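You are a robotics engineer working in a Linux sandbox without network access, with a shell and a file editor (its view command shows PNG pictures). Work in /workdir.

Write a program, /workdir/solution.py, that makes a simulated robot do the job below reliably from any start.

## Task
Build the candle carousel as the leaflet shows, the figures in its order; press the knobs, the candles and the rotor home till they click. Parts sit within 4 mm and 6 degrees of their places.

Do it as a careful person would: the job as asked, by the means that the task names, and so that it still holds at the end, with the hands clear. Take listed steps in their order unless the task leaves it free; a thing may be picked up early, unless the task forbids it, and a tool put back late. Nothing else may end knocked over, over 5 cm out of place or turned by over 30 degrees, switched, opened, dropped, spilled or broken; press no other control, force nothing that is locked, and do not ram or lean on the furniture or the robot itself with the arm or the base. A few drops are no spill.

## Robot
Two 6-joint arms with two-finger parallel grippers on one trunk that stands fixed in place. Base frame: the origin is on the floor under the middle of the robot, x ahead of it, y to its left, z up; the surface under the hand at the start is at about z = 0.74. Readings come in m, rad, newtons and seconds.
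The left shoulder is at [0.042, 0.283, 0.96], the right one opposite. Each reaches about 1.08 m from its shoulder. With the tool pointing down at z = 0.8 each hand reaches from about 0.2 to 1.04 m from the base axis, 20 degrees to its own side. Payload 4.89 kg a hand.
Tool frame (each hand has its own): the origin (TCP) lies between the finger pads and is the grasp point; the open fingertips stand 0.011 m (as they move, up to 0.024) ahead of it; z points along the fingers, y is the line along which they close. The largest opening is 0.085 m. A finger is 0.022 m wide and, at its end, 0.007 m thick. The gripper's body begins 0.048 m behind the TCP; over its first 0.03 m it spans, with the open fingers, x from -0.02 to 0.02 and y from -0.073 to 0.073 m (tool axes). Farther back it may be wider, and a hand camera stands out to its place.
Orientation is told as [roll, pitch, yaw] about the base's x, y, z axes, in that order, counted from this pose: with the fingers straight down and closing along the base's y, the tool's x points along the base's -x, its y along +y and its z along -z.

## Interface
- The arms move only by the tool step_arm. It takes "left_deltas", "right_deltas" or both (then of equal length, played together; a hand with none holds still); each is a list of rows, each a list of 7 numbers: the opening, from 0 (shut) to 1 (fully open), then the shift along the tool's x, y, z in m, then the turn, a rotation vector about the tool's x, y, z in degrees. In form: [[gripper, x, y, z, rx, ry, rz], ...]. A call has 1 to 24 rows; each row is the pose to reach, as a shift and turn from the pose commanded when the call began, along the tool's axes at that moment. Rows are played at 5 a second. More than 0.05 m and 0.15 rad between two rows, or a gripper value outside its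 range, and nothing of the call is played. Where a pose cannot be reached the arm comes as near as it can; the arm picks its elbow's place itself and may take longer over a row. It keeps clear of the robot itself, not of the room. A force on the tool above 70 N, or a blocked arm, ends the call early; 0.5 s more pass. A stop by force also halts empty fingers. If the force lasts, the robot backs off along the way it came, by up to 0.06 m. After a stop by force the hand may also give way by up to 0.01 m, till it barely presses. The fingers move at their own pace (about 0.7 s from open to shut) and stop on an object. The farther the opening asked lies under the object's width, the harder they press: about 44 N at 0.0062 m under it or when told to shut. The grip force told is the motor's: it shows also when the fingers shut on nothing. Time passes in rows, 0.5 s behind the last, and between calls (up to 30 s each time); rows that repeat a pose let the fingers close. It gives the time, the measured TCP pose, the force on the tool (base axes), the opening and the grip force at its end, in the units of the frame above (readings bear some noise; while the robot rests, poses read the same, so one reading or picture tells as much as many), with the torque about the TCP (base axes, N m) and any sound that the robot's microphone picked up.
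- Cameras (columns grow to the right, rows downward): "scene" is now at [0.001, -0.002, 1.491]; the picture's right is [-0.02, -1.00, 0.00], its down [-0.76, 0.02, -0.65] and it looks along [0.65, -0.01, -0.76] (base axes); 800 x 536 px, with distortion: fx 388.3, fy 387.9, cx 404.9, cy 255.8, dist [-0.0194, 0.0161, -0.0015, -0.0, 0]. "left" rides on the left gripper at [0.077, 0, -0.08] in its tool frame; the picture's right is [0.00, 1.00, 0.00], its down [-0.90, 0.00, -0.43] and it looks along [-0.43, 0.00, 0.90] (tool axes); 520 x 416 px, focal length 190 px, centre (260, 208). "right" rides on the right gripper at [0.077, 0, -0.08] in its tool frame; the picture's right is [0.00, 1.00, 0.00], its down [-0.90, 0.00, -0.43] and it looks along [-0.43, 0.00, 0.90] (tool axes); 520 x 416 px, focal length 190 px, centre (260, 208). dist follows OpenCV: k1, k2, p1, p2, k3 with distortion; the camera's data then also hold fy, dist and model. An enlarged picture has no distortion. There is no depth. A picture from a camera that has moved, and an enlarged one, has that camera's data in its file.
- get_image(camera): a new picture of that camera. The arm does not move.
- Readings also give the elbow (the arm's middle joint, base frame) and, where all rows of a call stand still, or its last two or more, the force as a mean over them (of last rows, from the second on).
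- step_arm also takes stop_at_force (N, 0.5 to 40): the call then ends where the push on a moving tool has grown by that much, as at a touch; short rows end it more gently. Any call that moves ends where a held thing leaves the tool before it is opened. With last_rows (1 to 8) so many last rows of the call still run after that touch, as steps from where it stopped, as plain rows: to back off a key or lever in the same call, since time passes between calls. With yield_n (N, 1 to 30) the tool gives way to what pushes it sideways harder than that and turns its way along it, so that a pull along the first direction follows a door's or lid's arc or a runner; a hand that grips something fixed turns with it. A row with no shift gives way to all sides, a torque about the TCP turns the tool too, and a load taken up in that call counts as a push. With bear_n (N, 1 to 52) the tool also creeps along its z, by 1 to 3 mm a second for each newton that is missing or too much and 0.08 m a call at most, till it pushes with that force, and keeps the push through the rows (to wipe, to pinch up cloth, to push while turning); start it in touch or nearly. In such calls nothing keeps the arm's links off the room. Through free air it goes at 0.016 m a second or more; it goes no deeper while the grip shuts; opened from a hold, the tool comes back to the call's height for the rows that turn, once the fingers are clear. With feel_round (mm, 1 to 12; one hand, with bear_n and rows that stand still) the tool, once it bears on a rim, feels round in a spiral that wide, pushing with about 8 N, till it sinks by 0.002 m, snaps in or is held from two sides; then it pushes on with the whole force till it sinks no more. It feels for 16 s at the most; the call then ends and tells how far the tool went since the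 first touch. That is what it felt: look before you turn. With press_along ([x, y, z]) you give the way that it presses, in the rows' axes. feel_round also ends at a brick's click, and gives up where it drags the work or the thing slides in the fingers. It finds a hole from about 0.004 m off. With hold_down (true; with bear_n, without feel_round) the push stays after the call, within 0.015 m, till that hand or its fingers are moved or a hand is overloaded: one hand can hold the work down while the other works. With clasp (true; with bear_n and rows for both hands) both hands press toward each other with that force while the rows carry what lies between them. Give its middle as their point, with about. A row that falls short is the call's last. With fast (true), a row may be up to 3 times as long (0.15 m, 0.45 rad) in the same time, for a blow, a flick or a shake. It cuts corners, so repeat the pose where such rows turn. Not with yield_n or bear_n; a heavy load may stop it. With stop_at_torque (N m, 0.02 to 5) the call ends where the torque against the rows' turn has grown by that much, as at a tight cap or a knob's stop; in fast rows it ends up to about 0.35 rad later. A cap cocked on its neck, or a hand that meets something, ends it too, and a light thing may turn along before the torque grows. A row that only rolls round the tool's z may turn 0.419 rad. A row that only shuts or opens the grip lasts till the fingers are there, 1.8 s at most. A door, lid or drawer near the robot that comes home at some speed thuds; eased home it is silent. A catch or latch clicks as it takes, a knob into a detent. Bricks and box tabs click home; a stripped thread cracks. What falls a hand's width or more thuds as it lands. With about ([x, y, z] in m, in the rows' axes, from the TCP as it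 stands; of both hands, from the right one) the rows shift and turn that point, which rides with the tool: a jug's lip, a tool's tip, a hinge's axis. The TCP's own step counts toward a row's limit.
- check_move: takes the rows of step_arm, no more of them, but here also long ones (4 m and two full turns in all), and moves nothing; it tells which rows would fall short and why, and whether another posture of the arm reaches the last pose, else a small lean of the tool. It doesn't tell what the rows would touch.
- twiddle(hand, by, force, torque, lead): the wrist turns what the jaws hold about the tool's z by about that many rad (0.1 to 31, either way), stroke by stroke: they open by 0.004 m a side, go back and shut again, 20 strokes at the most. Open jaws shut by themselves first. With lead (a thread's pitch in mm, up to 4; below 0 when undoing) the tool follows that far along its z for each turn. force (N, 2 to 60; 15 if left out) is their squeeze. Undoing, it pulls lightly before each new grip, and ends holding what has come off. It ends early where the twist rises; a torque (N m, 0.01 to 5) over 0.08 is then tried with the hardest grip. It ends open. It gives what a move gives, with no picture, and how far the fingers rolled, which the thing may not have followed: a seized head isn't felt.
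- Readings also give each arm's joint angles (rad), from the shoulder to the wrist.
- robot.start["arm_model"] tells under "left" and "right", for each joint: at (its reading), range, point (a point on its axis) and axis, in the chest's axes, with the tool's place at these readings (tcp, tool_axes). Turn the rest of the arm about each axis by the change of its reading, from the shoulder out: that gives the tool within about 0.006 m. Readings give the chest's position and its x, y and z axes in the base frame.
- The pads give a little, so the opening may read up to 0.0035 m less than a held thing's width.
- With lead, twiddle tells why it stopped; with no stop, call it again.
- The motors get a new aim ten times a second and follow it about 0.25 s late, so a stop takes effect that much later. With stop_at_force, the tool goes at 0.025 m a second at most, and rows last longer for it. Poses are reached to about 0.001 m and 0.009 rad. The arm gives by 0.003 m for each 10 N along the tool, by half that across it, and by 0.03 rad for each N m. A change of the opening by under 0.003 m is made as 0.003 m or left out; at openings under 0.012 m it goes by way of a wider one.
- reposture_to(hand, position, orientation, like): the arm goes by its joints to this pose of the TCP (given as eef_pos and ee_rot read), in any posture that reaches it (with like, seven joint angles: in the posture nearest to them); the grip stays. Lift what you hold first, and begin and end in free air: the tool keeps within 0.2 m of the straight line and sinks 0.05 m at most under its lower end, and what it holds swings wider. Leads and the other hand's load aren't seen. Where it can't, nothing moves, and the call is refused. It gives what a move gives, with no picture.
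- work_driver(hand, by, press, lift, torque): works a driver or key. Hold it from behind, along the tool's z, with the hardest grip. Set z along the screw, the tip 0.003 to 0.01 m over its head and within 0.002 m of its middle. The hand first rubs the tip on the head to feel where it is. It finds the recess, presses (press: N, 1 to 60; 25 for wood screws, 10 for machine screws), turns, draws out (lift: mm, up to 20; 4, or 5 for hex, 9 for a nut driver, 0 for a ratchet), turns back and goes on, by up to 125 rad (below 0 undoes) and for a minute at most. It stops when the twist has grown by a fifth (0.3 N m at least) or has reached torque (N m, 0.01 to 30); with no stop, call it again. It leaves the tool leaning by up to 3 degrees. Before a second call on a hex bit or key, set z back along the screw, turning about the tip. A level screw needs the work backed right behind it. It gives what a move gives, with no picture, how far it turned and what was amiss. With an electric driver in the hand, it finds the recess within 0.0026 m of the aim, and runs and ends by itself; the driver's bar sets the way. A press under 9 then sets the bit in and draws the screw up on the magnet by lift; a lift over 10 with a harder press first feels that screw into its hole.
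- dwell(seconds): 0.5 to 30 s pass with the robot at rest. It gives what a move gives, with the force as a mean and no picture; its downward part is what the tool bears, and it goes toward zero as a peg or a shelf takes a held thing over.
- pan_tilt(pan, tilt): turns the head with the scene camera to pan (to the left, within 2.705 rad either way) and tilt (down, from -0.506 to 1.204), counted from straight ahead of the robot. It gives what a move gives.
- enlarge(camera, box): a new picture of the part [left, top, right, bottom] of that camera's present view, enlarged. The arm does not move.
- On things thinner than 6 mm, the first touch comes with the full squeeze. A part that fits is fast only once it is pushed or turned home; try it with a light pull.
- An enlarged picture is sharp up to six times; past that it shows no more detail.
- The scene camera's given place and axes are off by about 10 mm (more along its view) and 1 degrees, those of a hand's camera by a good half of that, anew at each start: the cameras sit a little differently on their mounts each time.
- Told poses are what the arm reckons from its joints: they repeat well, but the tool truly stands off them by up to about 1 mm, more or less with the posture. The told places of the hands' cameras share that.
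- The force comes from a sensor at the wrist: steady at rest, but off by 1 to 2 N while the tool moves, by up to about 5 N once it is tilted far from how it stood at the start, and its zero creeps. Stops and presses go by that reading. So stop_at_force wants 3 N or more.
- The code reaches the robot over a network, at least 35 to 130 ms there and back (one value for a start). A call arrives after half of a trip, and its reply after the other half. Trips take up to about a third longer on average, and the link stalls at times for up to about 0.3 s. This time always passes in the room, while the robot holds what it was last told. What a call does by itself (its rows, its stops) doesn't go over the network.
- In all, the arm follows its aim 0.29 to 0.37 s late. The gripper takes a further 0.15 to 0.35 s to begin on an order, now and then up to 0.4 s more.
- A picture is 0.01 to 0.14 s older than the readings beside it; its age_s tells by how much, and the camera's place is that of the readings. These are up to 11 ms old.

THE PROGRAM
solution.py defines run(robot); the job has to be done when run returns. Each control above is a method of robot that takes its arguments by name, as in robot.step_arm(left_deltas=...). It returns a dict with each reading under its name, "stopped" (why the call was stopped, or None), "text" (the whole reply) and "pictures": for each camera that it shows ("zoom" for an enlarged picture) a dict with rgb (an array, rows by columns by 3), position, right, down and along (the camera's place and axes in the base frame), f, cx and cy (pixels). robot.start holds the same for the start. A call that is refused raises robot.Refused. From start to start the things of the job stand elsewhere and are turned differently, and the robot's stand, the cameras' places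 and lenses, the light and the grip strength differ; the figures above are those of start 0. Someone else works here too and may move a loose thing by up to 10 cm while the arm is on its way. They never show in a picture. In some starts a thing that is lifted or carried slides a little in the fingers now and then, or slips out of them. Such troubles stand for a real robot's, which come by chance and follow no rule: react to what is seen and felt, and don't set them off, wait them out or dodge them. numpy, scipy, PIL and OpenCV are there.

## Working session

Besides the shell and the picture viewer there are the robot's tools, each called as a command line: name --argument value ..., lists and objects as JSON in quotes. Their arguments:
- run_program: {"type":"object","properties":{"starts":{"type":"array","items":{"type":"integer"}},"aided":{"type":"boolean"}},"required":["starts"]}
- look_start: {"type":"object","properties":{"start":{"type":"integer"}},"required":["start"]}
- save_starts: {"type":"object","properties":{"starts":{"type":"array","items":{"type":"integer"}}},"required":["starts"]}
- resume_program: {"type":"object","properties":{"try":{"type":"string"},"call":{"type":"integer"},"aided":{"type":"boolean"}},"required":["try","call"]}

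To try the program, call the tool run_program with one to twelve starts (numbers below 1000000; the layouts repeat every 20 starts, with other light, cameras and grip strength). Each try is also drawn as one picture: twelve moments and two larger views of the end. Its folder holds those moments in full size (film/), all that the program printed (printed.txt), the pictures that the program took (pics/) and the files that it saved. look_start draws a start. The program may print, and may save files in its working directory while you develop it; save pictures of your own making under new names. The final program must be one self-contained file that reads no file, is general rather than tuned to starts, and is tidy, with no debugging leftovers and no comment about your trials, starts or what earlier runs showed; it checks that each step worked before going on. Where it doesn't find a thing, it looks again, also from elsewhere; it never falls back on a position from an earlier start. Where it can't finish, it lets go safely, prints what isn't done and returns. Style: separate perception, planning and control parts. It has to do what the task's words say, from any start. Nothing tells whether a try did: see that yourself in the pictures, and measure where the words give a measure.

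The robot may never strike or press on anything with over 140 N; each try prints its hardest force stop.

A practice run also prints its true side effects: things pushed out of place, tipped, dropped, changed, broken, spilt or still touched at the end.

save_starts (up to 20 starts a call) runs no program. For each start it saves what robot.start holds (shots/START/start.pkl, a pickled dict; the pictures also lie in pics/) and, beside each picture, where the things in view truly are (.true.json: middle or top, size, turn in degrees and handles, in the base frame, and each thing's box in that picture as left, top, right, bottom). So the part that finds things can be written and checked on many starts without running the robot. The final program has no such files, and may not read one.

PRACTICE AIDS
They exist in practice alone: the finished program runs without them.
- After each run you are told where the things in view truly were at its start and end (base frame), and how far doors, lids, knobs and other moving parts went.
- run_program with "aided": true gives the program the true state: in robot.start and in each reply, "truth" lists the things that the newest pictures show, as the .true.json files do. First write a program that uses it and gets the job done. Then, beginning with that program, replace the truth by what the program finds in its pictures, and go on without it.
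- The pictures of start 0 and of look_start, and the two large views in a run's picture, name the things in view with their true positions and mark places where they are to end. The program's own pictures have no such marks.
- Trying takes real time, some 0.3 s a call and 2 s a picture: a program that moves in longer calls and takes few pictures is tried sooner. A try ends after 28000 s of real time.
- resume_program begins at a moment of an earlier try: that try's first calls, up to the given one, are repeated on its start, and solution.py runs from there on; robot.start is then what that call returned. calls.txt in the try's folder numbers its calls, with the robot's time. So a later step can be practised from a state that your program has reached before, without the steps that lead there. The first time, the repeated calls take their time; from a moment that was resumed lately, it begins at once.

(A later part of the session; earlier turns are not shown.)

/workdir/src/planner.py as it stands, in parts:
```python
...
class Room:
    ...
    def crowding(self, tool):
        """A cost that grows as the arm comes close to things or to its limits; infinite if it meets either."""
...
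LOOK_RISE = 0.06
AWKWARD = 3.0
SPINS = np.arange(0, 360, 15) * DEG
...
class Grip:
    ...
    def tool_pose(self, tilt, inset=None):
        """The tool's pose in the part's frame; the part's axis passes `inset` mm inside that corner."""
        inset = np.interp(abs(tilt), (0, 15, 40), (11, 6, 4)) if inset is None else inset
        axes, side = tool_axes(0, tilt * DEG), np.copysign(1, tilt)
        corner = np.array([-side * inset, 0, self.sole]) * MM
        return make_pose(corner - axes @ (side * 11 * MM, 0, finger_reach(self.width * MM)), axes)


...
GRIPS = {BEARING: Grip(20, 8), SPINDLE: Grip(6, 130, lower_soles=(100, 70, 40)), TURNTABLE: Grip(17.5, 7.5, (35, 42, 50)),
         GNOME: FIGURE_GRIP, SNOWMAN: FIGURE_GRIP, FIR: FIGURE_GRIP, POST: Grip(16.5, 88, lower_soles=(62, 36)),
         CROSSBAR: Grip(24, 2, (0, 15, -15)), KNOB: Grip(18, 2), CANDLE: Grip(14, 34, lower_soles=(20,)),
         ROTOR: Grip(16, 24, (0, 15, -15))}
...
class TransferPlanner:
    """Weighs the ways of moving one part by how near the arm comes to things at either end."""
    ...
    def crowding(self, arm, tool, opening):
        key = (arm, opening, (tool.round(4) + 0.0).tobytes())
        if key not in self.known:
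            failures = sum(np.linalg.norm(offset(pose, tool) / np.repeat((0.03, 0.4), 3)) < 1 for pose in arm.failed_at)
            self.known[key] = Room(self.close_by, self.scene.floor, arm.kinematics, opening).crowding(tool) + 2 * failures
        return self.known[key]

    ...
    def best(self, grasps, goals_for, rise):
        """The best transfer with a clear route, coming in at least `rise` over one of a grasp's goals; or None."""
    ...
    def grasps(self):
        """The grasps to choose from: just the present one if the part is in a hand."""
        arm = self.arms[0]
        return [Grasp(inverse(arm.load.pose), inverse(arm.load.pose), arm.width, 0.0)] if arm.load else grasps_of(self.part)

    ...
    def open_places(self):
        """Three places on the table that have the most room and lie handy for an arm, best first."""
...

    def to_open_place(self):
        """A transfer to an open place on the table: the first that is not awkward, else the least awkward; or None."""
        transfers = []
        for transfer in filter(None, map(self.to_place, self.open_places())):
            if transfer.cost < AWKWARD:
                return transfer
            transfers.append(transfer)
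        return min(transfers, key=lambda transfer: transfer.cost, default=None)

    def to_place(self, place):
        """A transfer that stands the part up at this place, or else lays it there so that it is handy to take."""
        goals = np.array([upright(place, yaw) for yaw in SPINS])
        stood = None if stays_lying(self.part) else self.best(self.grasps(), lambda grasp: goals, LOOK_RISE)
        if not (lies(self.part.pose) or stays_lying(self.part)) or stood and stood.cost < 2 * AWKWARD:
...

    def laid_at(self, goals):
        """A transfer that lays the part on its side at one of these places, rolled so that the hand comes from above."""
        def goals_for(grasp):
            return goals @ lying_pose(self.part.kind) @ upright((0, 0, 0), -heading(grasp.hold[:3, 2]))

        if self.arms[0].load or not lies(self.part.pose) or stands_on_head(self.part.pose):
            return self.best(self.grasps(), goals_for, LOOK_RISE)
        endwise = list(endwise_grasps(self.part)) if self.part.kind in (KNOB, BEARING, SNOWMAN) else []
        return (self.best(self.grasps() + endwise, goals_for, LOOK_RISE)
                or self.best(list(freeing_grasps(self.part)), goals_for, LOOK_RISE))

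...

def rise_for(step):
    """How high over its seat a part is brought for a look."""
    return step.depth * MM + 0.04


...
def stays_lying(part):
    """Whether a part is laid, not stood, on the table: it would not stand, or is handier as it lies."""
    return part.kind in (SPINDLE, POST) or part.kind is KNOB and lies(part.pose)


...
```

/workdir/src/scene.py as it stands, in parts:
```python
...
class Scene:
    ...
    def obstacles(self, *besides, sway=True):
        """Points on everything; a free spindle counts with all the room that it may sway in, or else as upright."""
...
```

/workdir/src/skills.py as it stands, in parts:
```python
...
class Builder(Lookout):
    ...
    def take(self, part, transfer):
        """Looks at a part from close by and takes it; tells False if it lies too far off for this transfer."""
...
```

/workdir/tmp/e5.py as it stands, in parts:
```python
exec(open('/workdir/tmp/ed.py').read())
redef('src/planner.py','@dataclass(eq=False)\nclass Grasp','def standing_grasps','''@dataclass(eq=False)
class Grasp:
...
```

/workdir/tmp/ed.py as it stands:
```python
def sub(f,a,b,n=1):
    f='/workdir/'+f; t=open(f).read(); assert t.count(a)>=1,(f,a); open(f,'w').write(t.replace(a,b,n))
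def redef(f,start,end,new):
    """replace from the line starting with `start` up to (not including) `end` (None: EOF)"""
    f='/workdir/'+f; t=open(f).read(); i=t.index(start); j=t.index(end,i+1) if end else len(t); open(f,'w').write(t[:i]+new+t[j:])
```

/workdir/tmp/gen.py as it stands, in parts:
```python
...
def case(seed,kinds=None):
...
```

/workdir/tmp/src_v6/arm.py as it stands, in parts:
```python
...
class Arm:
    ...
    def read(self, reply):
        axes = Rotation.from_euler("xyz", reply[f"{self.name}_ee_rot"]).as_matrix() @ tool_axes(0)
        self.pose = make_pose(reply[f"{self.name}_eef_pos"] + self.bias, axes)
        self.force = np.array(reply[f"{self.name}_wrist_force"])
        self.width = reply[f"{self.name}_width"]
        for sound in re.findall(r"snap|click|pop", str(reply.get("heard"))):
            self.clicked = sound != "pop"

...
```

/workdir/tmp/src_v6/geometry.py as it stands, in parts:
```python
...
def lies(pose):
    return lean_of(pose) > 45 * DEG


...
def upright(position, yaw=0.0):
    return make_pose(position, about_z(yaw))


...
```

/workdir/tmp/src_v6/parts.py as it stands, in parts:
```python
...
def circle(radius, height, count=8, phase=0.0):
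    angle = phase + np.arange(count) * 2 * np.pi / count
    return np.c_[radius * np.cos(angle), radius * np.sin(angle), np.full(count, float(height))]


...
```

```bash
cd /workdir; cat src/scene.py
```

```text
from fallen import *
# ======================================================================================
# Perception, part 4: keeping track of the build, the loose parts and what a hand holds.
# ======================================================================================

SEEN, MISSING = 0.5, 0.35
ROLLING_REACH = 0.25


def drift(kind, first, second):
    """How far a thing's ends (and its rim, unless it is round) lie apart in two poses."""
    ends = np.array([0 * UP, kind.height * UP] + [(kind.radius, 0, 0)] * bool(kind.symmetry))
    return np.linalg.norm(transform(first, ends) - transform(second, ends), axis=1).max()


def is_in_view(thing, views, others):
    return sum(len(view.outline(thing.kind, thing.pose, others)[0]) for view in views) >= 25


def measure_resting(part, views, others, floor):
    """Measures a loose part from close by; a tall one may lean, and one that has fallen may be propped up."""
    pose, kind = part.pose, part.kind
    flat = upright(np.r_[part.middle[:2], floor], heading(pose[:3, 2])) @ lying_pose(kind)
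    if lies(pose) and drift(kind, flat, pose) < 6 * MM:
        starts = [nudged(flat, turns(flat, part.middle, UP * yaw)[0]) for yaw in np.arange(8 if kind is KNOB else 1) * np.pi / 4]
        leans = [unit(np.cross(pose[:3, 2], UP)) * 0.4 * MM / kind.height]
    elif lean_of(pose) > 3 * DEG:
        starts, leans = [pose], np.eye(3)[:2] * 2 * DEG
    else:
        starts, leans = [pose], np.eye(3)[:2] * (0.5 if kind in (SPINDLE, POST, CANDLE) else 0.05) * DEG
    part = max((sharpen(Thing(kind, start), views, 6 * MM, others) for start in starts), key=lambda seen: seen.quality)
    return fit(part, views, np.vstack([table_freedom(part, MM), turns(part.pose, part.middle, *leans)]), others=others)


def measure_seated(part, views, others, proud, sway):
    """Measures a built part, which may be turned and, if `proud`, not be down; a tall one's top may be `sway` off."""
    kind, pose, foot = part.kind, part.pose, part.pose[:3, 3]
    x, y, z = pose[:3, :3].T
    if kind in (SPINDLE, POST):
        swing = 2 * MM / kind.height
        sweeps = [(row, round(sway / (2 * MM))) for row in turns(pose, foot, x * swing, y * swing)]
        pose = best_aligned(kind, pose_grid(pose, *sweeps), views, 2 * MM, others, pull=3)[1]
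    else:
        sweeps = zip(shifts(x * MM, y * MM, z * MM), (2, 2, 12 * proud))
        pose = best_aligned(kind, pose_grid(pose, *sweeps), views, MM, others, pull=3)[1]
    lean = {TURNTABLE: 2.0, BEARING: 0.1}.get(kind, 1.0) * DEG
    freedom = np.vstack([shifts(x * 0.5 * MM, y * 0.5 * MM, z * (0.5 if proud else 0.05) * MM),
                         turns(pose, pose[:3, 3], x * lean, y * lean, z * (3 if kind.symmetry else 0.01) * DEG)])
    return fit(Thing(kind, pose), views, freedom, slack=2.5 * MM, others=others)


def measure_tipped(turntable, place, views, others):
    """Measures the turntable, which tips and turns at the lightest touch, most exactly at the peg at this place."""
    pose = turntable.pose
    pivot, outward = transform(pose, -UP * 12 * MM), unit(pose[:3, :3] @ (place * (1, 1, 0)))
    onward = np.cross(pose[:3, 2], outward)
    ways = np.vstack([turns(pose, pivot, onward * 0.7 * DEG, outward * 0.8 * DEG), shifts(outward * MM, onward * MM)])
    start = best_aligned(TURNTABLE, pose_grid(pose, *zip(ways, (10, 4, 2, 1))), views, 0.7 * MM, others, pull=10)[1]
    freedom = np.vstack([ways * [[5], [4], [1], [1]], shifts(UP * 0.3 * MM), turns(pose, pivot, pose[:3, 2] * 2 * DEG)])
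    seen = fit(turntable, views, freedom, start, MM, others)
    peg = seen.pose @ upright(place)
    start = best_aligned(PEG, pose_grid(peg, (shifts(onward * 0.5 * MM)[0], 10)), views, 0.5 * MM, others, pull=10)[1]
    found = fit(Thing(PEG, peg), views, shifts(onward * 3 * MM, outward * 0.3 * MM, UP * 0.2 * MM), start, MM, others)
    if found.quality > SEEN:
        yaw = (found.pose - peg)[:3, 3] @ onward / np.hypot(*place[:2])
        seen.pose = seen.pose @ upright((0, 0, 0), yaw)
        seen.pose[:3, 3] += found.pose[:3, 3] - transform(seen.pose, place)
    return seen


def settled_in_hand(part, grasp_point):
    """A part's pose in the tool's frame once the pads have turned it flush and centred it."""
    closing = part.pose[1, :3]
    if part.kind is CROSSBAR:
        flush = np.array([0, np.sign(closing[1]), 0])
    else:
        flush = unit(closing * ((0, 0, 1) if abs(closing[2]) > 0.7 else (1, 1, 0)))
    axes = part.pose[:3, :3] @ turn(np.cross(flush, closing))
    return make_pose(transform(part.pose, grasp_point) * (1, 0, 1) - axes @ grasp_point, axes)


def measure_gripped(load, view):
    """Measures a part (given in the tool's frame) that the pads have shut on, but not yet lifted."""
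    part = Thing(load.kind, view.tool @ load.pose)
    x, y, z, pivot = view.tool[:3].T
    spin = 4 * DEG if part.kind.wheel else 0.2 * DEG
    freedom = np.vstack([shifts(np.cross(y, UP) * 0.5 * MM, y * 0.3 * MM, z * 0.3 * MM, UP * 0.2 * MM),
                         turns(part.pose, pivot, y * 0.2 * DEG, np.cross(y, UP) * 0.2 * DEG),
                         turns(part.pose, part.middle, UP * spin)])
    seen = fit(part, [view], freedom, slack=2 * MM)
    return Thing(load.kind, inverse(view.tool) @ seen.pose, seen.quality)


def measure_held(load, view):
    """Measures a carried part (given in the tool's frame), which may have slid and swung between the pads."""
    part, (x, y, z, pivot) = Thing(load.kind, view.tool @ load.pose), view.tool[:3].T
    pivot = pivot + 12 * MM * z

    def refined(start, play):
        freedom = np.vstack([shifts(x * play, y * 0.1 * MM, z * play),
                             turns(start, pivot, x * 0.2 * DEG, y * play / 0.03, z * 0.2 * DEG)])
        return fit(part, [view], freedom, start)

    swing = np.clip(1.2 * MM / np.linalg.norm(part.cloud - pivot, axis=1).max(), 0.5 * DEG, 3 * DEG)
    sweeps = zip(np.vstack([shifts(x * MM, z * MM), turns(part.pose, pivot, y * swing)]), (8, 12, 8))
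    still = refined(part.pose, 0.25 * MM)
    slid = refined(best_aligned(part.kind, pose_grid(part.pose, *sweeps), [view], 1.2 * MM, pull=5)[1], 2 * MM)
    seen = slid if slid.quality > still.quality + 0.15 else still
    if load.kind is CROSSBAR:
        seen = fit(seen, [view], turns(seen.pose, pivot, y * 2 * DEG))
    return Thing(load.kind, inverse(view.tool) @ seen.pose, seen.quality)


class Scene:
    """What is known of the table: the base, the parts built onto it (by step), the loose parts and the rest.

    checked: the built steps whose parts have been seen to be home; lost: parts where they were last known to be;
    headroom: how tall those may stand, till they have been looked for.
    """

    def __init__(self, base):
        self.base, self.floor = base, base.pose[2, 3]
        self.built, self.pressed, self.checked, self.loose = {}, {}, set(), []
        self.lost, self.headroom, self.reach = [], 0.0, ROLLING_REACH
        self.rack, self.stands = None, []
        self.clutter = self.places = np.zeros((0, 3))

    @property
    def open_steps(self):
        return [step for step in LEAFLET if step not in self.built or step.clicks and step not in self.pressed]

    @property
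    def racked(self):
        return [part for part in self.loose if self.rack and not lies(part.pose)
                and RACK.hull.distance(transform(inverse(self.rack.pose), part.pose[:3, 3])) < 0]

    @property
    def things(self):
        return [self.base, *self.built.values(), *self.loose, *self.stands, *([self.rack] if self.rack else [])]

    @property
    def build_cloud(self):
        return np.vstack([thing.cloud for thing in (self.base, *self.built.values())])

    @property
    def wanted(self):
        """The kinds of the parts that are still to be built in, but whose place is not known."""
        known = Counter(part.kind for part in self.loose)
        return list((Counter(step.kind for step in LEAFLET if step not in self.built) - known).elements())

    def near(self, point, reach, *besides):
        return [thing for thing in self.things if thing not in besides
                and np.linalg.norm((thing.middle - point)[:2]) < reach + thing.kind.radius]

    def obstacles(self, *besides, sway=True):
        """Points on everything; a free spindle counts with all the room that it may sway in, or else as upright."""
        things = [thing for thing in self.things if thing not in besides]
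        if SPINDLE_STEP in self.built and CROSSBAR_STEP not in self.built:
            things = [thing for thing in things if sway or thing is not self.built[SPINDLE_STEP]]
            things.append(Thing(SWAY if sway else SPINDLE, self.seat(SPINDLE_STEP)))
        if all(step in self.built for step in FIGURE_STEPS):
            things.append(Thing(ROUND, self.built[TURNTABLE_STEP].pose))
        return cKDTree(np.vstack([self.clutter, *(thing.cloud for thing in things)]))

    # ---- the build

    def seat(self, step):
        """Where a step's part belongs, given how its host stands."""
        host = self.built[step.host] if step.host else self.base
        seat = host.pose @ upright(np.array(step.place) * MM)
        return make_pose(seat[:3, 3], self.base.pose[:3, :3]) if step is SPINDLE_STEP else seat

    def move(self, host, pose):
        """Moves the base (host None) or a built part, with all that it carries."""
        thing = self.built[host] if host else self.base
        change = pose @ inverse(thing.pose)
        thing.pose = pose
        for step, part in self.built.items():
            if step.host is host:
                self.move(step, change @ part.pose)

    def undo(self, host):
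        """Strikes a step from the built ones and gives its part; the parts that rest on it count as lost."""
        for step in [step for step in self.built if step.host is host]:
            self.lose(self.undo(step))
        self.pressed.pop(host, None)
        self.checked.discard(host)
        return self.built.pop(host)

    def measure_base(self, views):
        """Measures the base anew; tells whether it was found, or None if the views do not show its place."""
        views = [view for view in views if view.shows(view.project(self.base.cloud)).mean() > 0.5]
        if not views:
            return None
        seen = sharpen(self.base, views, 4 * MM, self.near(self.base.middle, 0.15, self.base))
        if seen.quality > SEEN:
            self.move(None, seen.pose)
        return bool(seen.quality > SEEN)

    def measure_built(self, step, views, proud=False):
        """Measures a built part anew; tells whether it was found, or None if the views leave that open."""
        part, sway = self.built[step], (28 if step is SPINDLE_STEP else 8 if proud else 2) * MM
        others = self.near(self.base.middle, 0.15, part)
        if step in POST_STEPS or step is SPINDLE_STEP and CROSSBAR_STEP in self.built:
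            self.move(step, self.seat(step))
            sway = 2 * MM
        if not is_in_view(part, views, others):
            return None
        if part.kind.wheel:
            self.move(step, self.turned(step, views, others))
        seen = measure_seated(part, views, others, proud, sway)
        if seen.quality > SEEN:
            self.move(step, seen.pose)
        return True if seen.quality > SEEN else False if seen.quality < MISSING else None

    def measure_peg(self, step, views):
        """Measures the turntable for a figure's step; gives how high that peg is tipped, or None if it is not seen."""
        turntable, place = self.built[TURNTABLE_STEP], np.array(step.place) * MM
        seen = measure_tipped(turntable, place, views, self.near(turntable.middle, 0.15, turntable))
        if seen.quality < MISSING:
            return None
        self.move(TURNTABLE_STEP, seen.pose)
        return seen.pose[2, :2] @ place[:2]

    def turned(self, step, views, others):
        """The turntable's or the rotor's pose after it may have turned by itself; figures tell by how much."""
        part = self.built[step]
        figures = [figure for figure in self.built if figure.host is step]
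        if not figures:
            return nearest_turn(Thing(part.kind, aligned(part.kind, part.pose, views, 3 * MM, others, False)), part.pose)
        poses = np.array([part.pose @ upright((0, 0, 0), yaw) for yaw in np.arange(0, 360, 2) * DEG])
        scores = sum(colour_scores(figure.kind, poses @ upright(np.array(figure.place) * MM), views) for figure in figures)
        return poses[ndimage.gaussian_filter1d(scores, 3, mode="wrap").argmax()]

    def is_home(self, step):
        """Whether a built part is down on its seat and stands straight on it; a figure may have ridden on a little."""
        error, play = inverse(self.seat(step)) @ self.built[step].pose, 2 if step in FIGURE_STEPS else 1
        return np.hypot(*error[:2, 3]) < 3 * MM * play and error[2, 3] < 2.5 * MM * play and lean_of(error) < 7 * DEG

    def is_captive(self, step):
        """Whether a part is known to be home, and cannot leave its seat unless the spindle does."""
        return step in self.checked and SPINDLE_STEP in self.built and (step is BEARING_STEP or step in FIGURE_STEPS)

    def find_base(self, views):
        """Finds the base anew after it has been moved; tells whether it did."""
        base = find_part(BASE, views, self.floor, False, others=self.stands, tries=2)
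        if base:
            self.move(None, nearest_turn(base, self.base.pose))
        return bool(base)

    def review_build(self, views):
        """Measures the built parts anew; those that are not home count as loose, or as lost if they are not seen."""
        for step in LEAFLET:
            if step in self.built and not self.is_captive(step):
                found = self.measure_built(step, views, proud=step not in self.checked)
                if found and (step in self.checked or self.is_home(step)):
                    self.settle(step)
                elif found is False:
                    self.lose(self.undo(step))
                elif found and not self.pressed.get(step):
                    self.loose.append(self.undo(step))

    def settle(self, step):
        """Takes a part that is home to be exactly as high as its seat."""
        seat, pose = self.seat(step), self.built[step].pose
        self.move(step, shifted(pose, -seat[:3, 2] * (inverse(seat) @ pose)[2, 3]))
        self.checked.add(step)

    # ---- the table

    @staticmethod
    def mask(views, things):
        for view in views:
            view.mask(things)

    def mask_alike(self, views, kind):
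        self.mask(views, [thing for thing in self.things if thing.kind.colour == kind.colour])

    def lose(self, part):
        self.lost.append(part)
        self.headroom = max(self.headroom, RACK.height + part.kind.length)

    def take_stock(self, views):
        """Brings everything on the table up to date, from views that cover it; gives the lost parts that it found."""
        grid, on_table = table_top(views, self.floor)
        self.stands = find_stands(views, grid, on_table)
        self.mask(views, [self.base, *self.built.values(), *self.stands])
        self.find_rack(views)
        there = [part for part in self.loose if part.quality and part in self.racked or self.is_still_there(part, views)]
        self.lost, self.loose = self.lost + [part for part in self.loose if part not in there], list(there)
        for kind in sorted(self.wanted, key=lambda kind: -kind.length):
            self.loose += filter(None, [self.search(kind, views)])
        self.mask(views, self.things)
        self.places = grid[::4, ::4][ndimage.binary_erosion(on_table, iterations=24)[::4, ::4]]
        clutter = find_clutter(views, grid, on_table)
        known = cKDTree(np.vstack([thing.cloud[:, :2] for thing in (self.base, *self.built.values(), *self.loose)]))
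        self.clutter, self.headroom = clutter[known.query(clutter[:, :2])[0] > 10 * MM], 0.0
        return [part for part in self.loose if part not in there and self.last_seen(part.kind)]

    def last_seen(self, kind):
        return [part for part in self.lost if part.kind is kind]

    def search(self, kind, views):
        """Looks for a part all over the table, or, if one of its kind was lost, for a fallen one around there."""
        lost, area = self.last_seen(kind), WORK_AREA
        if lost:
            places = np.array([part.middle[:2] for part in lost])
            area = np.clip([places.min(axis=0) - self.reach, places.max(axis=0) + self.reach], *WORK_AREA)
        self.mask(views, self.things)
        resting = find_part(kind, views, self.floor, kind is KNOB, area, self.stands)
        if resting and not lost:
            return resting
        self.mask_alike(views, kind)
        hints = [part.pose for part in lost if all(drift(kind, part.pose, thing.pose) > 10 * MM for thing in self.things)]
        fallen = find_fallen(kind, views, self.floor, area, self.things, hints)
        return max(filter(None, (resting, fallen)), key=lambda part: merit(part, views), default=None)

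    def confirm(self, part, views):
        """Measures a part that has fallen or may have rolled, in close views; it is lost if they do not show it."""
        if views:
            self.loose.remove(part)
            self.mask_alike(views, part.kind)
            self.loose[:0] = filter(None, [best_way_round(part, views, self.things)])
            self.lost += [part] * (part.kind in self.wanted)

    def close_search(self):
        """Forgets where the parts were lost that have been found; the others will be looked for farther off."""
        self.lost = [part for part in self.lost if part.kind in self.wanted]
        self.reach = self.reach + 0.15 if self.lost else ROLLING_REACH

    def is_still_there(self, thing, views):
        return sharpen(thing, views, 3 * MM, self.near(thing.middle, 0.2, thing)).quality > 0.6

    def find_rack(self, views):
        if self.rack and self.is_still_there(self.rack, views):
            return
        rack = find_part(RACK, views, self.floor, False, others=self.stands, tries=2)
        if rack and self.rack:
            for part in self.racked:
                part.pose = rack.pose @ inverse(self.rack.pose) @ part.pose
        elif rack:
            self.loose += [Thing(kind, rack.pose @ upright(np.r_[place, RACK_FLOOR] * MM))
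                           for kind in (SPINDLE, POST, CANDLE) for place in RACK_PLACES[kind.name]]
        self.rack = rack or self.rack
```

```bash
cd /workdir; cat tmp/ed.py; cat tmp/a13.py; cat tmp/gen.py; cat tmp/dev.py
```

```text
def sub(f,a,b,n=1):
    f='/workdir/'+f; t=open(f).read(); assert t.count(a)>=1,(f,a); open(f,'w').write(t.replace(a,b,n))
def redef(f,start,end,new):
    """replace from the line starting with `start` up to (not including) `end` (None: EOF)"""
    f='/workdir/'+f; t=open(f).read(); i=t.index(start); j=t.index(end,i+1) if end else len(t); open(f,'w').write(t[:i]+new+t[j:])
exec(open('tmp/gen.py').read())
plan=[c.cell_contents for c in Builder.plan.__closure__ if getattr(c.cell_contents,'__name__','')=='plan'][0]
for seed in eval(sys.argv[1]):
    run,job,step,t,gap=case(seed,sys.argv[2].split(',') if len(sys.argv)>2 else None); s=job.scene; K=t.kind; res=''; st=0; t0=time.time()
    for hop in range(4):
        may=st<1+(lies(t.pose) and not stays_lying(t))
        try: tr,seat=plan(job,t,step,AWKWARD if may else np.inf)
        except Trouble: res+=' NO WAY'; break
        res+=' %s %s %s->%s %.1f%s;'%('seat' if seat else 'lay' if lies(tr.goal) else 'stand',tr.arm.name[0],eul(t.pose@tr.grasp.pick),eul(tr.goal@tr.grasp.hold),tr.cost,' SKEW' if tr.grasp.slant>1e-4 else '')
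        if seat: break
        t=Thing(K,tr.goal); s.loose[0]=t; st+=1
    else: res+=' ENDLESS'
    print(seed,run[9:],K.name,'gap %.0f'%(gap*1000),res,'%.0fs'%(time.time()-t0),flush=True)
exec(open('tmp/dr.py').read())
import time,copy
M.DEV['verbose']=False
RUNS='022_start26,023_start22,023_start24,026_start27,026_start28,026_start25,025_start29,021_start9'.split(',')
def case(seed,kinds=None):
    rng=np.random.default_rng(seed)
    while True:
        run=rng.choice(RUNS); i=int(rng.choice([0,1,3,4,5,6,7,9,11,12,13,14])); step=LEAFLET[i]
        if kinds and step.kind.name not in kinds or not os.path.exists('runs/%s/state_%d.pkl'%(run,i)): continue
        job=state(run,i); s=job.scene; s.lost=[]; s.headroom=0; K=step.kind
        old=next((p for p in s.loose if p.kind is K),None)
        if old: break
    for a in job.arms:
        a.kinematics.shoulder=-a.kinematics.side*.138; a.load=None; a.aim=make_pose(PARKING_PLACE*(1,a.kinematics.side,1),tool_axes(0)); a.parked=True; a.failed_at=[]
    s.loose.remove(old); tree=s.obstacles()
    for _ in range(500):
        pl=np.r_[(old.middle+rng.uniform(0,.8)*(s.base.middle-old.middle))[:2]+rng.normal(0,.04,2),s.floor]
        t=Thing(K,upright(pl,rng.uniform(0,6.3))@lying_pose(K)@upright((0,0,0),rng.uniform(0,6.3)))
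        inb=np.linalg.norm((t.cloud-s.base.pose[:3,3])[:,:2],axis=1).min()<.1 or RACK.hull.distance(transform(inverse(s.rack.pose),t.cloud)).min()<0
        if tree.query(t.cloud)[0].min()>2*MM and not inb: break
    way=unit(np.cross(t.pose[:3,2],UP))*rng.choice([-1,1])
    for _ in range(int(rng.uniform(0,80)) if K in (BEARING,CANDLE,POST,KNOB) else 0):
        if tree.query(t.cloud)[0].min()<2*MM: break
        t.pose=shifted(t.pose,way*MM)
    s.loose.insert(0,t)
    return run,job,step,t,tree.query(t.cloud)[0].min()
def feasible(job,t,G,play=GRASP_PLAY):
    pl=TransferPlanner(job.arms,job.scene,t)
    return min([pl.crowding(a,t.pose@g.pick,g.width+play) for a in job.arms for g in G]+[np.inf])
# ---- development footer (never in the final file)
import pickle, sys, time, traceback, io
np.set_printoptions(precision=1,suppress=True,linewidth=200)
DEV=dict(resume=None,stop=None,verbose=True)
KINDS={k.name:k for k in list(globals().values()) if isinstance(k,Kind)}
class Proxy:
    def __init__(s,robot,n=0): s._r=robot; s.n=n; s.start=robot.start; s.Refused=robot.Refused; s.log=[]; s.last=None; s.pics={}
    def __getattr__(s,name):
        f=getattr(s._r,name)
        def call(**kw):
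            r=f(**kw); s.n+=1; s.last=r
            for p in r.get('pictures',{}).values(): p['n']=s.n; s.pics[s.n]=cv2.imencode('.jpg',p['rgb'][...,::-1],[cv2.IMWRITE_JPEG_QUALITY,98,cv2.IMWRITE_JPEG_SAMPLING_FACTOR,cv2.IMWRITE_JPEG_SAMPLING_FACTOR_444])[1]
            s.log.append((s.n,name,kw,{k:({c:{a:b for a,b in p.items() if a!='rgb'} for c,p in v.items()} if k=='pictures' else v) for k,v in r.items()}))
            if name not in('enlarge','get_image'):
                odd=[l for l in r['text'].split('\n') if not l.startswith(('t:','left_','right_','chest','head pan','left joints','right joints'))]
                odd=[l for l in odd if 'by as much as was asked' not in l and not l.startswith(('hardest press','stops so far'))]
                if odd: say('  !',' | '.join(odd)[:400])
            return r
        return call
PX=[None]; FITS=[]
def say(*a): print('[%d]'%PX[0].n,*a)
class P_(pickle.Pickler):
    def persistent_id(s,o):
        if isinstance(o,Proxy): return 'robot'
        if isinstance(o,Kind): return 'k'+o.name
        if isinstance(o,Step): return 's%d'%LEAFLET.index(o)
        if isinstance(o,type) and globals().get(o.__name__) is o: return 'c'+o.__name__
class U_(pickle.Unpickler):
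    def persistent_load(s,p): return PX[0] if p=='robot' else KINDS[p[1:]] if p[0]=='k' else LEAFLET[int(p[1:])] if p[0]=='s' else globals()[p[1:]]
def dvec(a,b): return np.r_[(b[:3,3]-a[:3,3])*1000,turn_vector(b[:3,:3]@a[:3,:3].T)/DEG]
def eul(T):
    a=Rotation.from_matrix(T[:3,:3]@tool_axes(0)).as_euler('ZXY')/DEG; return '%.0f/%.0f/%.0f'%(a[0],-a[2],a[1])
_vinit=View.__init__
def vinit(s,picture,camera,opening,load=None):
    _vinit(s,picture,camera,opening,load); s.rec=dict(n=picture.get('n'),pic={k:v for k,v in picture.items() if k!='rgb'},opening=opening,load=load and (load.kind.name,load.pose))
View.__init__=vinit
def vrec(v): return dict(v.rec,mount=v.camera.mount,corr=v.camera.correction.copy(),tone=v.camera.table_tone)
_fit=fit
def fit(thing,views,freedom,start=None,slack=1.5*MM,others=()):
    r=_fit(thing,views,freedom,start,slack,others); who=sys._getframe(1).f_code.co_name
    if who=='measure_seated': thing=sys._getframe(1).f_locals['part']
    if len(views)<15 and who!='recalibrate' and sys._getframe(2).f_code.co_name!='<genexpr>':
        FITS.append(dict(n=PX[0].n,who=who,kind=thing.kind.name,prior=thing.pose,start=start,pose=r.pose,q=r.quality,freedom=freedom,slack=slack,views=[vrec(v) for v in views],others=[(o.kind.name,o.pose) for o in others]))
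        if DEV['verbose']: say('  fit#%d'%(len(FITS)-1),who,thing.kind.name,'q%.2f'%r.quality,dvec(thing.pose,r.pose))
    return r
_cal=calibrate
def calibrate(views,base,*a):
    r=_cal(views,base,*a); camera=views[0].camera
    if len(views)<10:
        FITS.append(dict(n=PX[0].n,who='cal',kind='base',prior=base.pose,pose=r.pose,q=r.quality,views=[vrec(v) for v in views],others=[]))
        say('  cal',len(views),'q%.2f'%r.quality,dvec(base.pose,r.pose),dvec(np.eye(4),camera.correction))
    return r
def wrap_method(cls,name,before=None,after=None):
    f=getattr(cls,name)
    def g(s,*a,**k):
        if before: before(s,*a,**k)
        r=f(s,*a,**k)
        if after: after(s,r,*a,**k)
        return r
    setattr(cls,name,g)
def where(s): return (inverse(W[0].scene.base.pose)@s.carried.pose)[:3,3]*1000
wrap_method(Arm,'sink',after=lambda s,r,*a:say('  sink',r,'F',s.force,'part',where(s)))
def after_play(s,r,poses,**o):
    if DEV['verbose'] and s.load and (o.get('stop_at_force')==6 or not r) or sys._getframe(2).f_code.co_name=='press':
        h=vis(s.pose)
        if s.load and W[0].scene: h=(inverse(W[0].scene.base.pose)@s.carried.pose)[:3,3]*1000
        say('  play',len(poses),o.get('stop_at_force',''),r,'F',s.force,'w%.1f'%(s.width*1000),'err',dvec(s.aim,s.pose)[:3],'part',h)
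wrap_method(Arm,'play',after=after_play)
wrap_method(Builder,'plan',after=lambda s,r,part,*a:say(' plan',part.kind.name,r[0].arm.name,'pick',eul(part.pose@r[0].grasp.pick),'place',eul(r[0].goal@r[0].grasp.hold),'cost %.1f'%r[0].cost,'' if r[1] else 'STAGING'))
class Halt(BaseException): pass
def before_build(s,step):
    i=LEAFLET.index(step); say('STEP',i,step.kind.name,'t=%.0f'%PX[0].last['t'] if PX[0].last and 't' in PX[0].last else '')
    with open('state_%d.pkl'%i,'wb') as f: P_(f).dump((PX[0].n,s))
    if DEV['stop']==i: raise Halt
wrap_method(Builder,'build',before=before_build,after=lambda s,r,step:say(' built',step.kind.name,dvec(np.eye(4),inverse(s.scene.seat(step))@s.scene.built[step].pose)[:3],'lean %.1f'%(lean_of(s.scene.built[step].pose)/DEG)))
W=[None]
def after_watch(s,r,arm,step,*a):
    T=s.scene.built[step.host].pose; out=unit(T[:3,:3]@(np.array(step.place)*(1,1,0))); d=(arm.carried.pose-s.scene.seat(step))[:3,3]*1000
    say('  peg tipped %.1f'%(r*1000),'fig out/on/up',np.array([d@out,d@np.cross(T[:3,2],out),d@T[:3,2]-10]),'lean %.1f'%(lean_of(T)/DEG),'z %.1f'%(vis(T)[2]))
wrap_method(Builder,'watch_peg',after=after_watch)
_open=Scene.open_steps.fget
Scene.open_steps=property(lambda s:[x for x in _open(s) if DEV.get('only') is None or LEAFLET.index(x) in DEV['only']])
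def vis(T): return (inverse(W[0].scene.base.pose)@T)[:3,3]*1000
wrap_method(Scene,'is_home',after=lambda s,r,step:say('  home' if r else '  NOT HOME',step.kind.name,dvec(np.eye(4),inverse(s.seat(step))@s.built[step].pose)))
wrap_method(Scene,'undo',before=lambda s,step:say('  UNDO',step.kind.name))
wrap_method(Builder,'press_from_above',after=lambda s,r,step:say('  TOP PRESS',step.kind.name,r.clicked))
NREC=[0]
def before_recover(s,trouble):
    NREC[0]+=1
    with open('state_r%d.pkl'%NREC[0],'wb') as f: P_(f).dump((PX[0].n,s))
    if NREC[0]>DEV.get('maxrec',99): raise Halt
def after_recover(s,r,trouble):
    say(' recovered; loose:','WANTED' if s.scene.wanted and not s.working_arm.load else '',[k.name for k in s.scene.wanted])
    if DEV.get('halt_lost') and s.scene.wanted and not s.working_arm.load: raise Halt
wrap_method(Job,'recover',before=before_recover,after=after_recover)
STOCK=[]
def before_stock(s,views,*a):
    STOCK.append(1)
    with open('stock_%d.pkl'%len(STOCK),'wb') as f: P_(f).dump((PX[0].n,(s,[vrec(v) for v in views])))
wrap_method(Scene,'take_stock',before=before_stock)
def after_confirm(s,r,part,views):
    new=[t for t in s.loose if t.kind is part.kind and np.linalg.norm(t.middle-part.middle)<.02]
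    say('  CONFIRM',part.kind.name,len(views),(part.middle*1000).round(),'lean %.0f q%.2f'%(lean_of(part.pose)/DEG,part.quality),'->',[((t.middle*1000).round().tolist(),round(lean_of(t.pose)/DEG),round(float(t.quality),2)) for t in new])
    with open('confirm_%d.pkl'%PX[0].n,'wb') as f: P_(f).dump((PX[0].n,(s,part,[vrec(v) for v in views])))
wrap_method(Scene,'confirm',after=after_confirm)
wrap_method(Builder,'__init__',after=lambda s,r,*a:W.__setitem__(0,s))
SLIP={}; RNG=[None]; NSLIP=Counter()
def after_grip(s,r,arm,part,grasp):
    k=part.kind.name; SLIP.pop(arm,None)
    if RNG[0].random()<DEV.get('slip',0) and k in DEV.get('slip_kinds',[k]) and NSLIP[k]<DEV.get('slip_max',1)*sum(x.kind is part.kind for x in LEAFLET):
        SLIP[arm]=int(RNG[0].integers(*DEV.get('slip_rows',(3,15)))); NSLIP[k]+=1
wrap_method(Builder,'grip',after=after_grip)
_play=Arm.play
def play(s,poses,**o):
    if s.load and s in SLIP:
        k=SLIP[s]
        if k>=len(poses): SLIP[s]-=len(poses)
        else:
            del SLIP[s]; d=s.deltas(poses[:k+3])
            for row in d[s.name+'_deltas'][k:]: row[0]=min(1,(s.width+.008)/FULL_OPENING)
            s.read(s.robot.step_arm(**d)); s.aim=s.pose; part,s.load=s.carried,None
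            say('  FORCED SLIP',part.kind.name,(part.middle*1000).round())
            raise Slip(f"the {part.kind.name} slipped out of the fingers",part)
    return _play(s,poses,**o)
Arm.play=play
_run=run
def run(robot):
    PX[0]=px=Proxy(robot); t0=time.time(); out=sys.stdout; sys.stdout=buf=io.StringIO()
    RNG[0]=np.random.default_rng(int(robot.start['pictures']['scene']['rgb'].sum())+DEV.get('seed',0))
    try:
        if DEV.get('exp'): DEV['exp'](px)
        elif DEV['resume']:
            d,i=DEV['resume']; px.n,w=U_(open('/workdir/runs/%s/state_%d.pkl'%(d,i),'rb')).load(); W[0]=w
            w.work(); w.finish()
        else: _run(px)
    except Halt: pass
    except Exception:
        print(traceback.format_exc()[-DEV.get('tb',300):]); P_(open('state_err.pkl','wb')).dump((px.n,W[0]))
    if PX[0].last: print('END t=%.0f'%max(e[3].get('t',0) for e in px.log), 'open',[x.kind.name for x in W[0].scene.open_steps] if W[0].scene else None)
    sys.stdout=out; print(''.join(l for l in buf.getvalue().splitlines(True) if any(w in l for w in DEV.get('keys',('!','Trouble','Error','Not done','NOT'))))[-700:]); open('full.txt','w').write(buf.getvalue())
    print('real %.0f s, cpu %.0f, calls %d, pics %d'%(time.time()-t0,time.process_time(),px.n,len(px.pics)))
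    pickle.dump(dict(log=px.log,pics=px.pics,fits=FITS,start={k:v for k,v in px.start.items() if k!='pictures'}),open('log.pkl','wb'))
def peek(arm,tag):
    if not DEV.get('peek') or not arm.load or arm.load.kind.name not in DEV['peek'] or abs(arm.pose[2,2])>.8: return
    px=PX[0]; p=px.start['pictures']['scene']; T=told_pose(p); foot=arm.carried.pose[:3,3]
    l=transform(inverse(T),foot+UP*.02); u,v=l[:2]/l[2]*p['f']+(p['cx'],p['cy'])
    r=px._r.enlarge(camera='scene',box=[int(u-66),int(v-44),int(u+67),int(v+45)]); px.n+=1
    cv2.imwrite('peek_%d.jpg'%px.n,r['pictures']['zoom']['rgb'][...,::-1])
    tr=[t for t in r.get('truth',[]) if arm.load.kind.name in str(t) or 'bearing' in str(t)]
    say('  PEEK',tag,'model mid',(arm.carried.middle*1000).round(1),'foot',(foot*1000).round(1),str(tr)[:600])
wrap_method(Arm,'sink',before=lambda s,*a:peek(s,'hover'),after=lambda s,r,*a:peek(s,'sunk'))
```

```bash
cd /workdir; cp -r src tmp/src_v7; cat > tmp/e1.py <<'EOF'
exec(open('tmp/ed.py').read())
redef('src/planner.py','    def to_open_place(self):','    def laid_at(self, goals):','''    def to_open_place(self):
        """A transfer that stands the part up in an open place, or else lays it there so that it is handy to take."""
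        places = [np.array([upright(place, yaw) for yaw in SPINS]) for place in self.open_places()]
        stood = None if stays_lying(self.part) else least_awkward(map(self.stood_at, places))
        if not (lies(self.part.pose) or stays_lying(self.part)) or stood and stood.cost < 2 * AWKWARD:
            return stood
        handy = (np.array(sorted(goals, key=self.trouble_taking)[:8]) for goals in places)
        return least_awkward(map(self.laid_at, handy)) or stood

    def stood_at(self, goals):
        return self.best(self.grasps(), lambda grasp: goals, LOOK_RISE)

''')
sub('src/planner.py','def rise_for(step):','''def least_awkward(transfers):
    """The first of these transfers that is not awkward, else the least awkward one; or None."""
    awkward = []
    for transfer in filter(None, transfers):
        if transfer.cost < AWKWARD:
            return transfer
        awkward.append(transfer)
    return min(awkward, key=lambda transfer: transfer.cost, default=None)


def rise_for(step):''')
EOF
python tmp/e1.py; ./mk "DEV['keys']=('Trouble','Error','NOT','END','TOP','WANTED','Not done'); DEV['maxrec']=14"; python tmp/a13.py "[0,12,88,87,58,60]"
```

```text
2807 lines
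0 28 snowman gap 122  stand l 151/38/8->-77/-60/0 3.5; seat r 90/35/0->120/29/4 73.2; 3s
12 28 snowman gap 18  lay r 150/-8/0->135/-8/0 1.0; lay r 135/-8/0->135/-8/0 0.7; lay r 135/-8/0->135/-8/0 0.7; lay r 135/-8/0->135/-8/0 0.7; ENDLESS 4s
88 28 gnome gap 52  lay l 22/-10/0->15/-10/0 1.3; lay r 15/-10/0->15/-10/0 1.1; lay r 15/-10/0->15/-10/0 1.1; lay r 15/-10/0->15/-10/0 1.1; ENDLESS 7s
87 28 post gap 2  lay r 33/-0/0->-0/-0/0 0.9; seat r 180/-0/-15->-62/-90/-0 17.3; 3s
58 28 snowman gap 86  stand l 156/38/15->-88/-60/0 5.7; seat r -15/35/0->120/29/4 8.7; 2s
60 22 snowman gap 84  lay r 132/-0/0->135/-0/0 52.5; seat r -45/-53/0->-102/39/3 2.0; 2s
```

```bash
cd /workdir; cat > tmp/a14.py <<'EOF'
exec(open('tmp/gen.py').read())
run,job,step,t,gap=case(12); s=job.scene
pl=TransferPlanner(job.arms,s,t)
pls=list(pl.open_places()); print(pls, t.middle, s.base.middle, s.rack.middle, [x.middle for x in s.stands])
img=np.full((900,1100,3),255,np.uint8)
def P(p): return (int(550-p[1]*1000),int(1100-p[0]*1000))
for p in s.places: cv2.circle(img,P(p),1,(200,200,200),-1)
for p in s.obstacles().data[::3]:
    h=min(1,(p[2]-.74)/.3); cv2.circle(img,P(p),1,(int(255*(1-h)),0,int(255*h)),-1)
for p in pls: cv2.circle(img,P(p),8,(0,160,0),2)
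cv2.imwrite('tmp/a.png',img)
for p in pls:
    goals=np.array([upright(p,y) for y in SPINS])
    for arm in job.arms:
        for tilt in (30,45,60):
            g=GRIPS[t.kind].tool_pose(tilt)
            c=[pl.crowding(arm,x@g,.031) for x in goals]
            print(p.round(2),arm.name,tilt,np.round(np.minimum(c,99)).astype(int).tolist())
EOF
python tmp/a14.py; cat src/kinematics.py
```

```text
[array([0.7, 0.1, 0.7]), array([0.7, 0.3, 0.7]), array([ 0.7, -0.2,  0.7])] [0.6 0.1 0.8] [ 0.6 -0.1  0.8] [0.5 0.2 0.7] [array([0.6, 0.5, 0.9]), array([ 0.3, -0.1,  0.9])]
[0.7 0.1 0.7] right 30 [99, 99, 99, 99, 99, 99, 99, 99, 0, 99, 99, 99, 99, 99, 99, 99, 99, 99, 99, 99, 2, 0, 0, 99]
[0.7 0.1 0.7] right 45 [99, 99, 99, 99, 99, 99, 99, 99, 45, 99, 99, 99, 99, 99, 99, 99, 99, 99, 99, 99, 99, 99, 99, 99]
[0.7 0.1 0.7] right 60 [99, 99, 99, 99, 99, 99, 99, 99, 99, 99, 99, 99, 99, 99, 99, 99, 99, 99, 99, 99, 99, 99, 99, 99]
[0.7 0.1 0.7] left 30 [5, 39, 99, 1, 0, 0, 0, 0, 0, 0, 2, 99, 99, 0, 0, 58, 99, 99, 99, 99, 87, 99, 99, 99]
[0.7 0.1 0.7] left 45 [99, 99, 99, 99, 99, 99, 0, 0, 0, 0, 99, 99, 99, 3, 1, 22, 99, 99, 99, 99, 99, 99, 99, 99]
[0.7 0.1 0.7] left 60 [99, 99, 99, 99, 99, 99, 99, 99, 99, 99, 99, 99, 99, 99, 99, 99, 99, 99, 99, 99, 99, 99, 99, 99]
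[0.7 0.3 0.7] right 30 [99, 1, 6, 99, 99, 88, 86, 99, 99, 99, 99, 99, 99, 99, 99, 99, 99, 99, 99, 99, 99, 99, 99, 99]
[0.7 0.3 0.7] right 45 [99, 99, 99, 99, 99, 99, 99, 99, 99, 99, 99, 99, 99, 99, 99, 99, 99, 99, 99, 99, 99, 99, 99, 99]
[0.7 0.3 0.7] right 60 [99, 99, 99, 99, 99, 99, 99, 99, 99, 99, 99, 99, 99, 99, 99, 99, 99, 99, 99, 99, 99, 99, 99, 99]
[0.7 0.3 0.7] left 30 [99, 99, 99, 99, 99, 99, 99, 93, 6, 0, 0, 99, 99, 2, 0, 15, 99, 99, 99, 99, 99, 99, 99, 99]
[0.7 0.3 0.7] left 45 [99, 99, 99, 99, 99, 1, 0, 0, 0, 1, 9, 99, 99, 99, 1, 6, 99, 99, 99, 99, 99, 99, 99, 99]
[0.7 0.3 0.7] left 60 [99, 99, 99, 99, 99, 99, 99, 99, 99, 99, 99, 99, 99, 99, 99, 99, 99, 99, 99, 99, 99, 99, 99, 99]
[ 0.7 -0.2  0.7] right 30 [0, 0, 0, 0, 0, 0, 0, 0, 0, 0, 1, 7, 99, 99, 5, 0, 0, 0, 0, 66, 99, 99, 5, 0]
[ 0.7 -0.2  0.7] right 45 [0, 99, 99, 99, 99, 0, 0, 0, 8, 99, 99, 99, 99, 99, 99, 99, 99, 0, 99, 99, 99, 99, 99, 99]
[ 0.7 -0.2  0.7] right 60 [99, 99, 99, 99, 99, 99, 99, 99, 99, 99, 99, 99, 99, 99, 99, 99, 99, 99, 99, 99, 99, 99, 99, 99]
[ 0.7 -0.2  0.7] left 30 [99, 99, 99, 99, 99, 99, 99, 99, 99, 99, 99, 99, 99, 99, 99, 99, 14, 1, 99, 99, 99, 99, 99, 99]
[ 0.7 -0.2  0.7] left 45 [99, 99, 99, 99, 99, 99, 99, 99, 99, 99, 99, 99, 99, 99, 99, 99, 2, 0, 0, 99, 99, 99, 99, 99]
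[ 0.7 -0.2  0.7] left 60 [99, 99, 99, 99, 99, 99, 99, 99, 99, 99, 99, 99, 99, 99, 99, 99, 99, 99, 99, 99, 99, 99, 99, 99]
from scene import *
# ======================================================================================
# Planning, part 1: the arm's postures.
# ======================================================================================

# Beyond these joint angles, or with its wrist nearer to the trunk, an arm may meet the robot itself.
SELF_CLEAR_LIMITS = (0.87, np.inf, 2.65, 4.1, np.inf, np.inf)
TRUNK_ROOM = 0.2


class Kinematics:
    """Elbow-up postures of one arm, measured from the model that the robot tells."""

    def __init__(self, model, chest):
        points, axes = np.array(model["point"]) + chest, np.array(model["axis"])
        self.root, self.side = points[0], np.sign(points[0, 1])
        self.upper_arm, self.forearm = (np.linalg.norm(np.cross(points[b] - points[a], axes[1]))
                                        for a, b in ((1, 3), (3, 4)))
        self.offset, self.shoulder = ((points[joint] - points[0]) @ axes[1] for joint in (6, 1))
        self.wrist = abs((points[6] - points[5]) @ axes[5])
        self.tool = abs((model["tcp"] + chest - points[5]) @ axes[6])
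        self.limits = np.delete(np.array(model["range"]), 2, axis=0) + (0.12, -0.12)
        self.limits[:, 1] = np.minimum(self.limits[:, 1], SELF_CLEAR_LIMITS)

    def posture(self, pose):
        """Joint angles and points along the middle of the links for a tool pose, or None if out of reach."""
        along = pose[:3, 2]
        centre = pose[:3, 3] - self.tool * along
        span = np.linalg.norm((centre - self.root)[:2])
        if span < 2 * abs(self.offset) or np.hypot(*centre[:2]) < TRUNK_ROOM:
            return None
        azimuth = heading(centre - self.root) - np.arcsin(self.offset / span)
        ahead, across = about_z(azimuth).T[:2]
        if abs(along @ across) > 0.82:
            return None
        swivel = unit(np.cross(along, across))
        wrist = centre - self.wrist * swivel - self.offset * across
        out, rise = (wrist - self.root) @ ahead, (wrist - self.root)[2]
        cosine = (out ** 2 + rise ** 2 - self.upper_arm ** 2 - self.forearm ** 2) / (2 * self.upper_arm * self.forearm)
        if abs(cosine) > 0.97:
            return None
        bend = np.arccos(cosine)
        lift = np.arctan2(out, rise) - np.arctan2(self.forearm * np.sin(bend), self.upper_arm + self.forearm * cosine)
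        joints = np.array([-self.side * azimuth, lift, bend, lift + bend + np.arctan2(swivel[2], swivel @ ahead),
                           np.arccos(-self.side * along @ across),
                           -self.side * np.arctan2(swivel @ pose[:3, 1], -swivel @ pose[:3, 0])])
        if np.any(joints < self.limits[:, 0]) or np.any(joints > self.limits[:, 1]):
            return None
        elbow = self.root + self.upper_arm * (np.sin(lift) * ahead + np.cos(lift) * UP)
        inward = np.sign(self.offset) * across
        knee = centre - self.wrist * swivel
        beside = self.shoulder * across - 0.015 * UP
        links = [(self.root + beside, elbow + beside, 14), (elbow, wrist, 14), (wrist - 0.03 * inward, knee, 7),
                 (knee - 0.035 * swivel, centre, 6), (centre - 0.035 * along, centre + 0.06 * along, 4)]
        return joints, np.vstack([np.linspace(*link) for link in links])

    def leeway(self, joints):
        """How far a posture is from the nearest limit."""
        return min((joints - self.limits[:, 0]).min(), (self.limits[:, 1] - joints).min(), joints[2] - 0.25)
```

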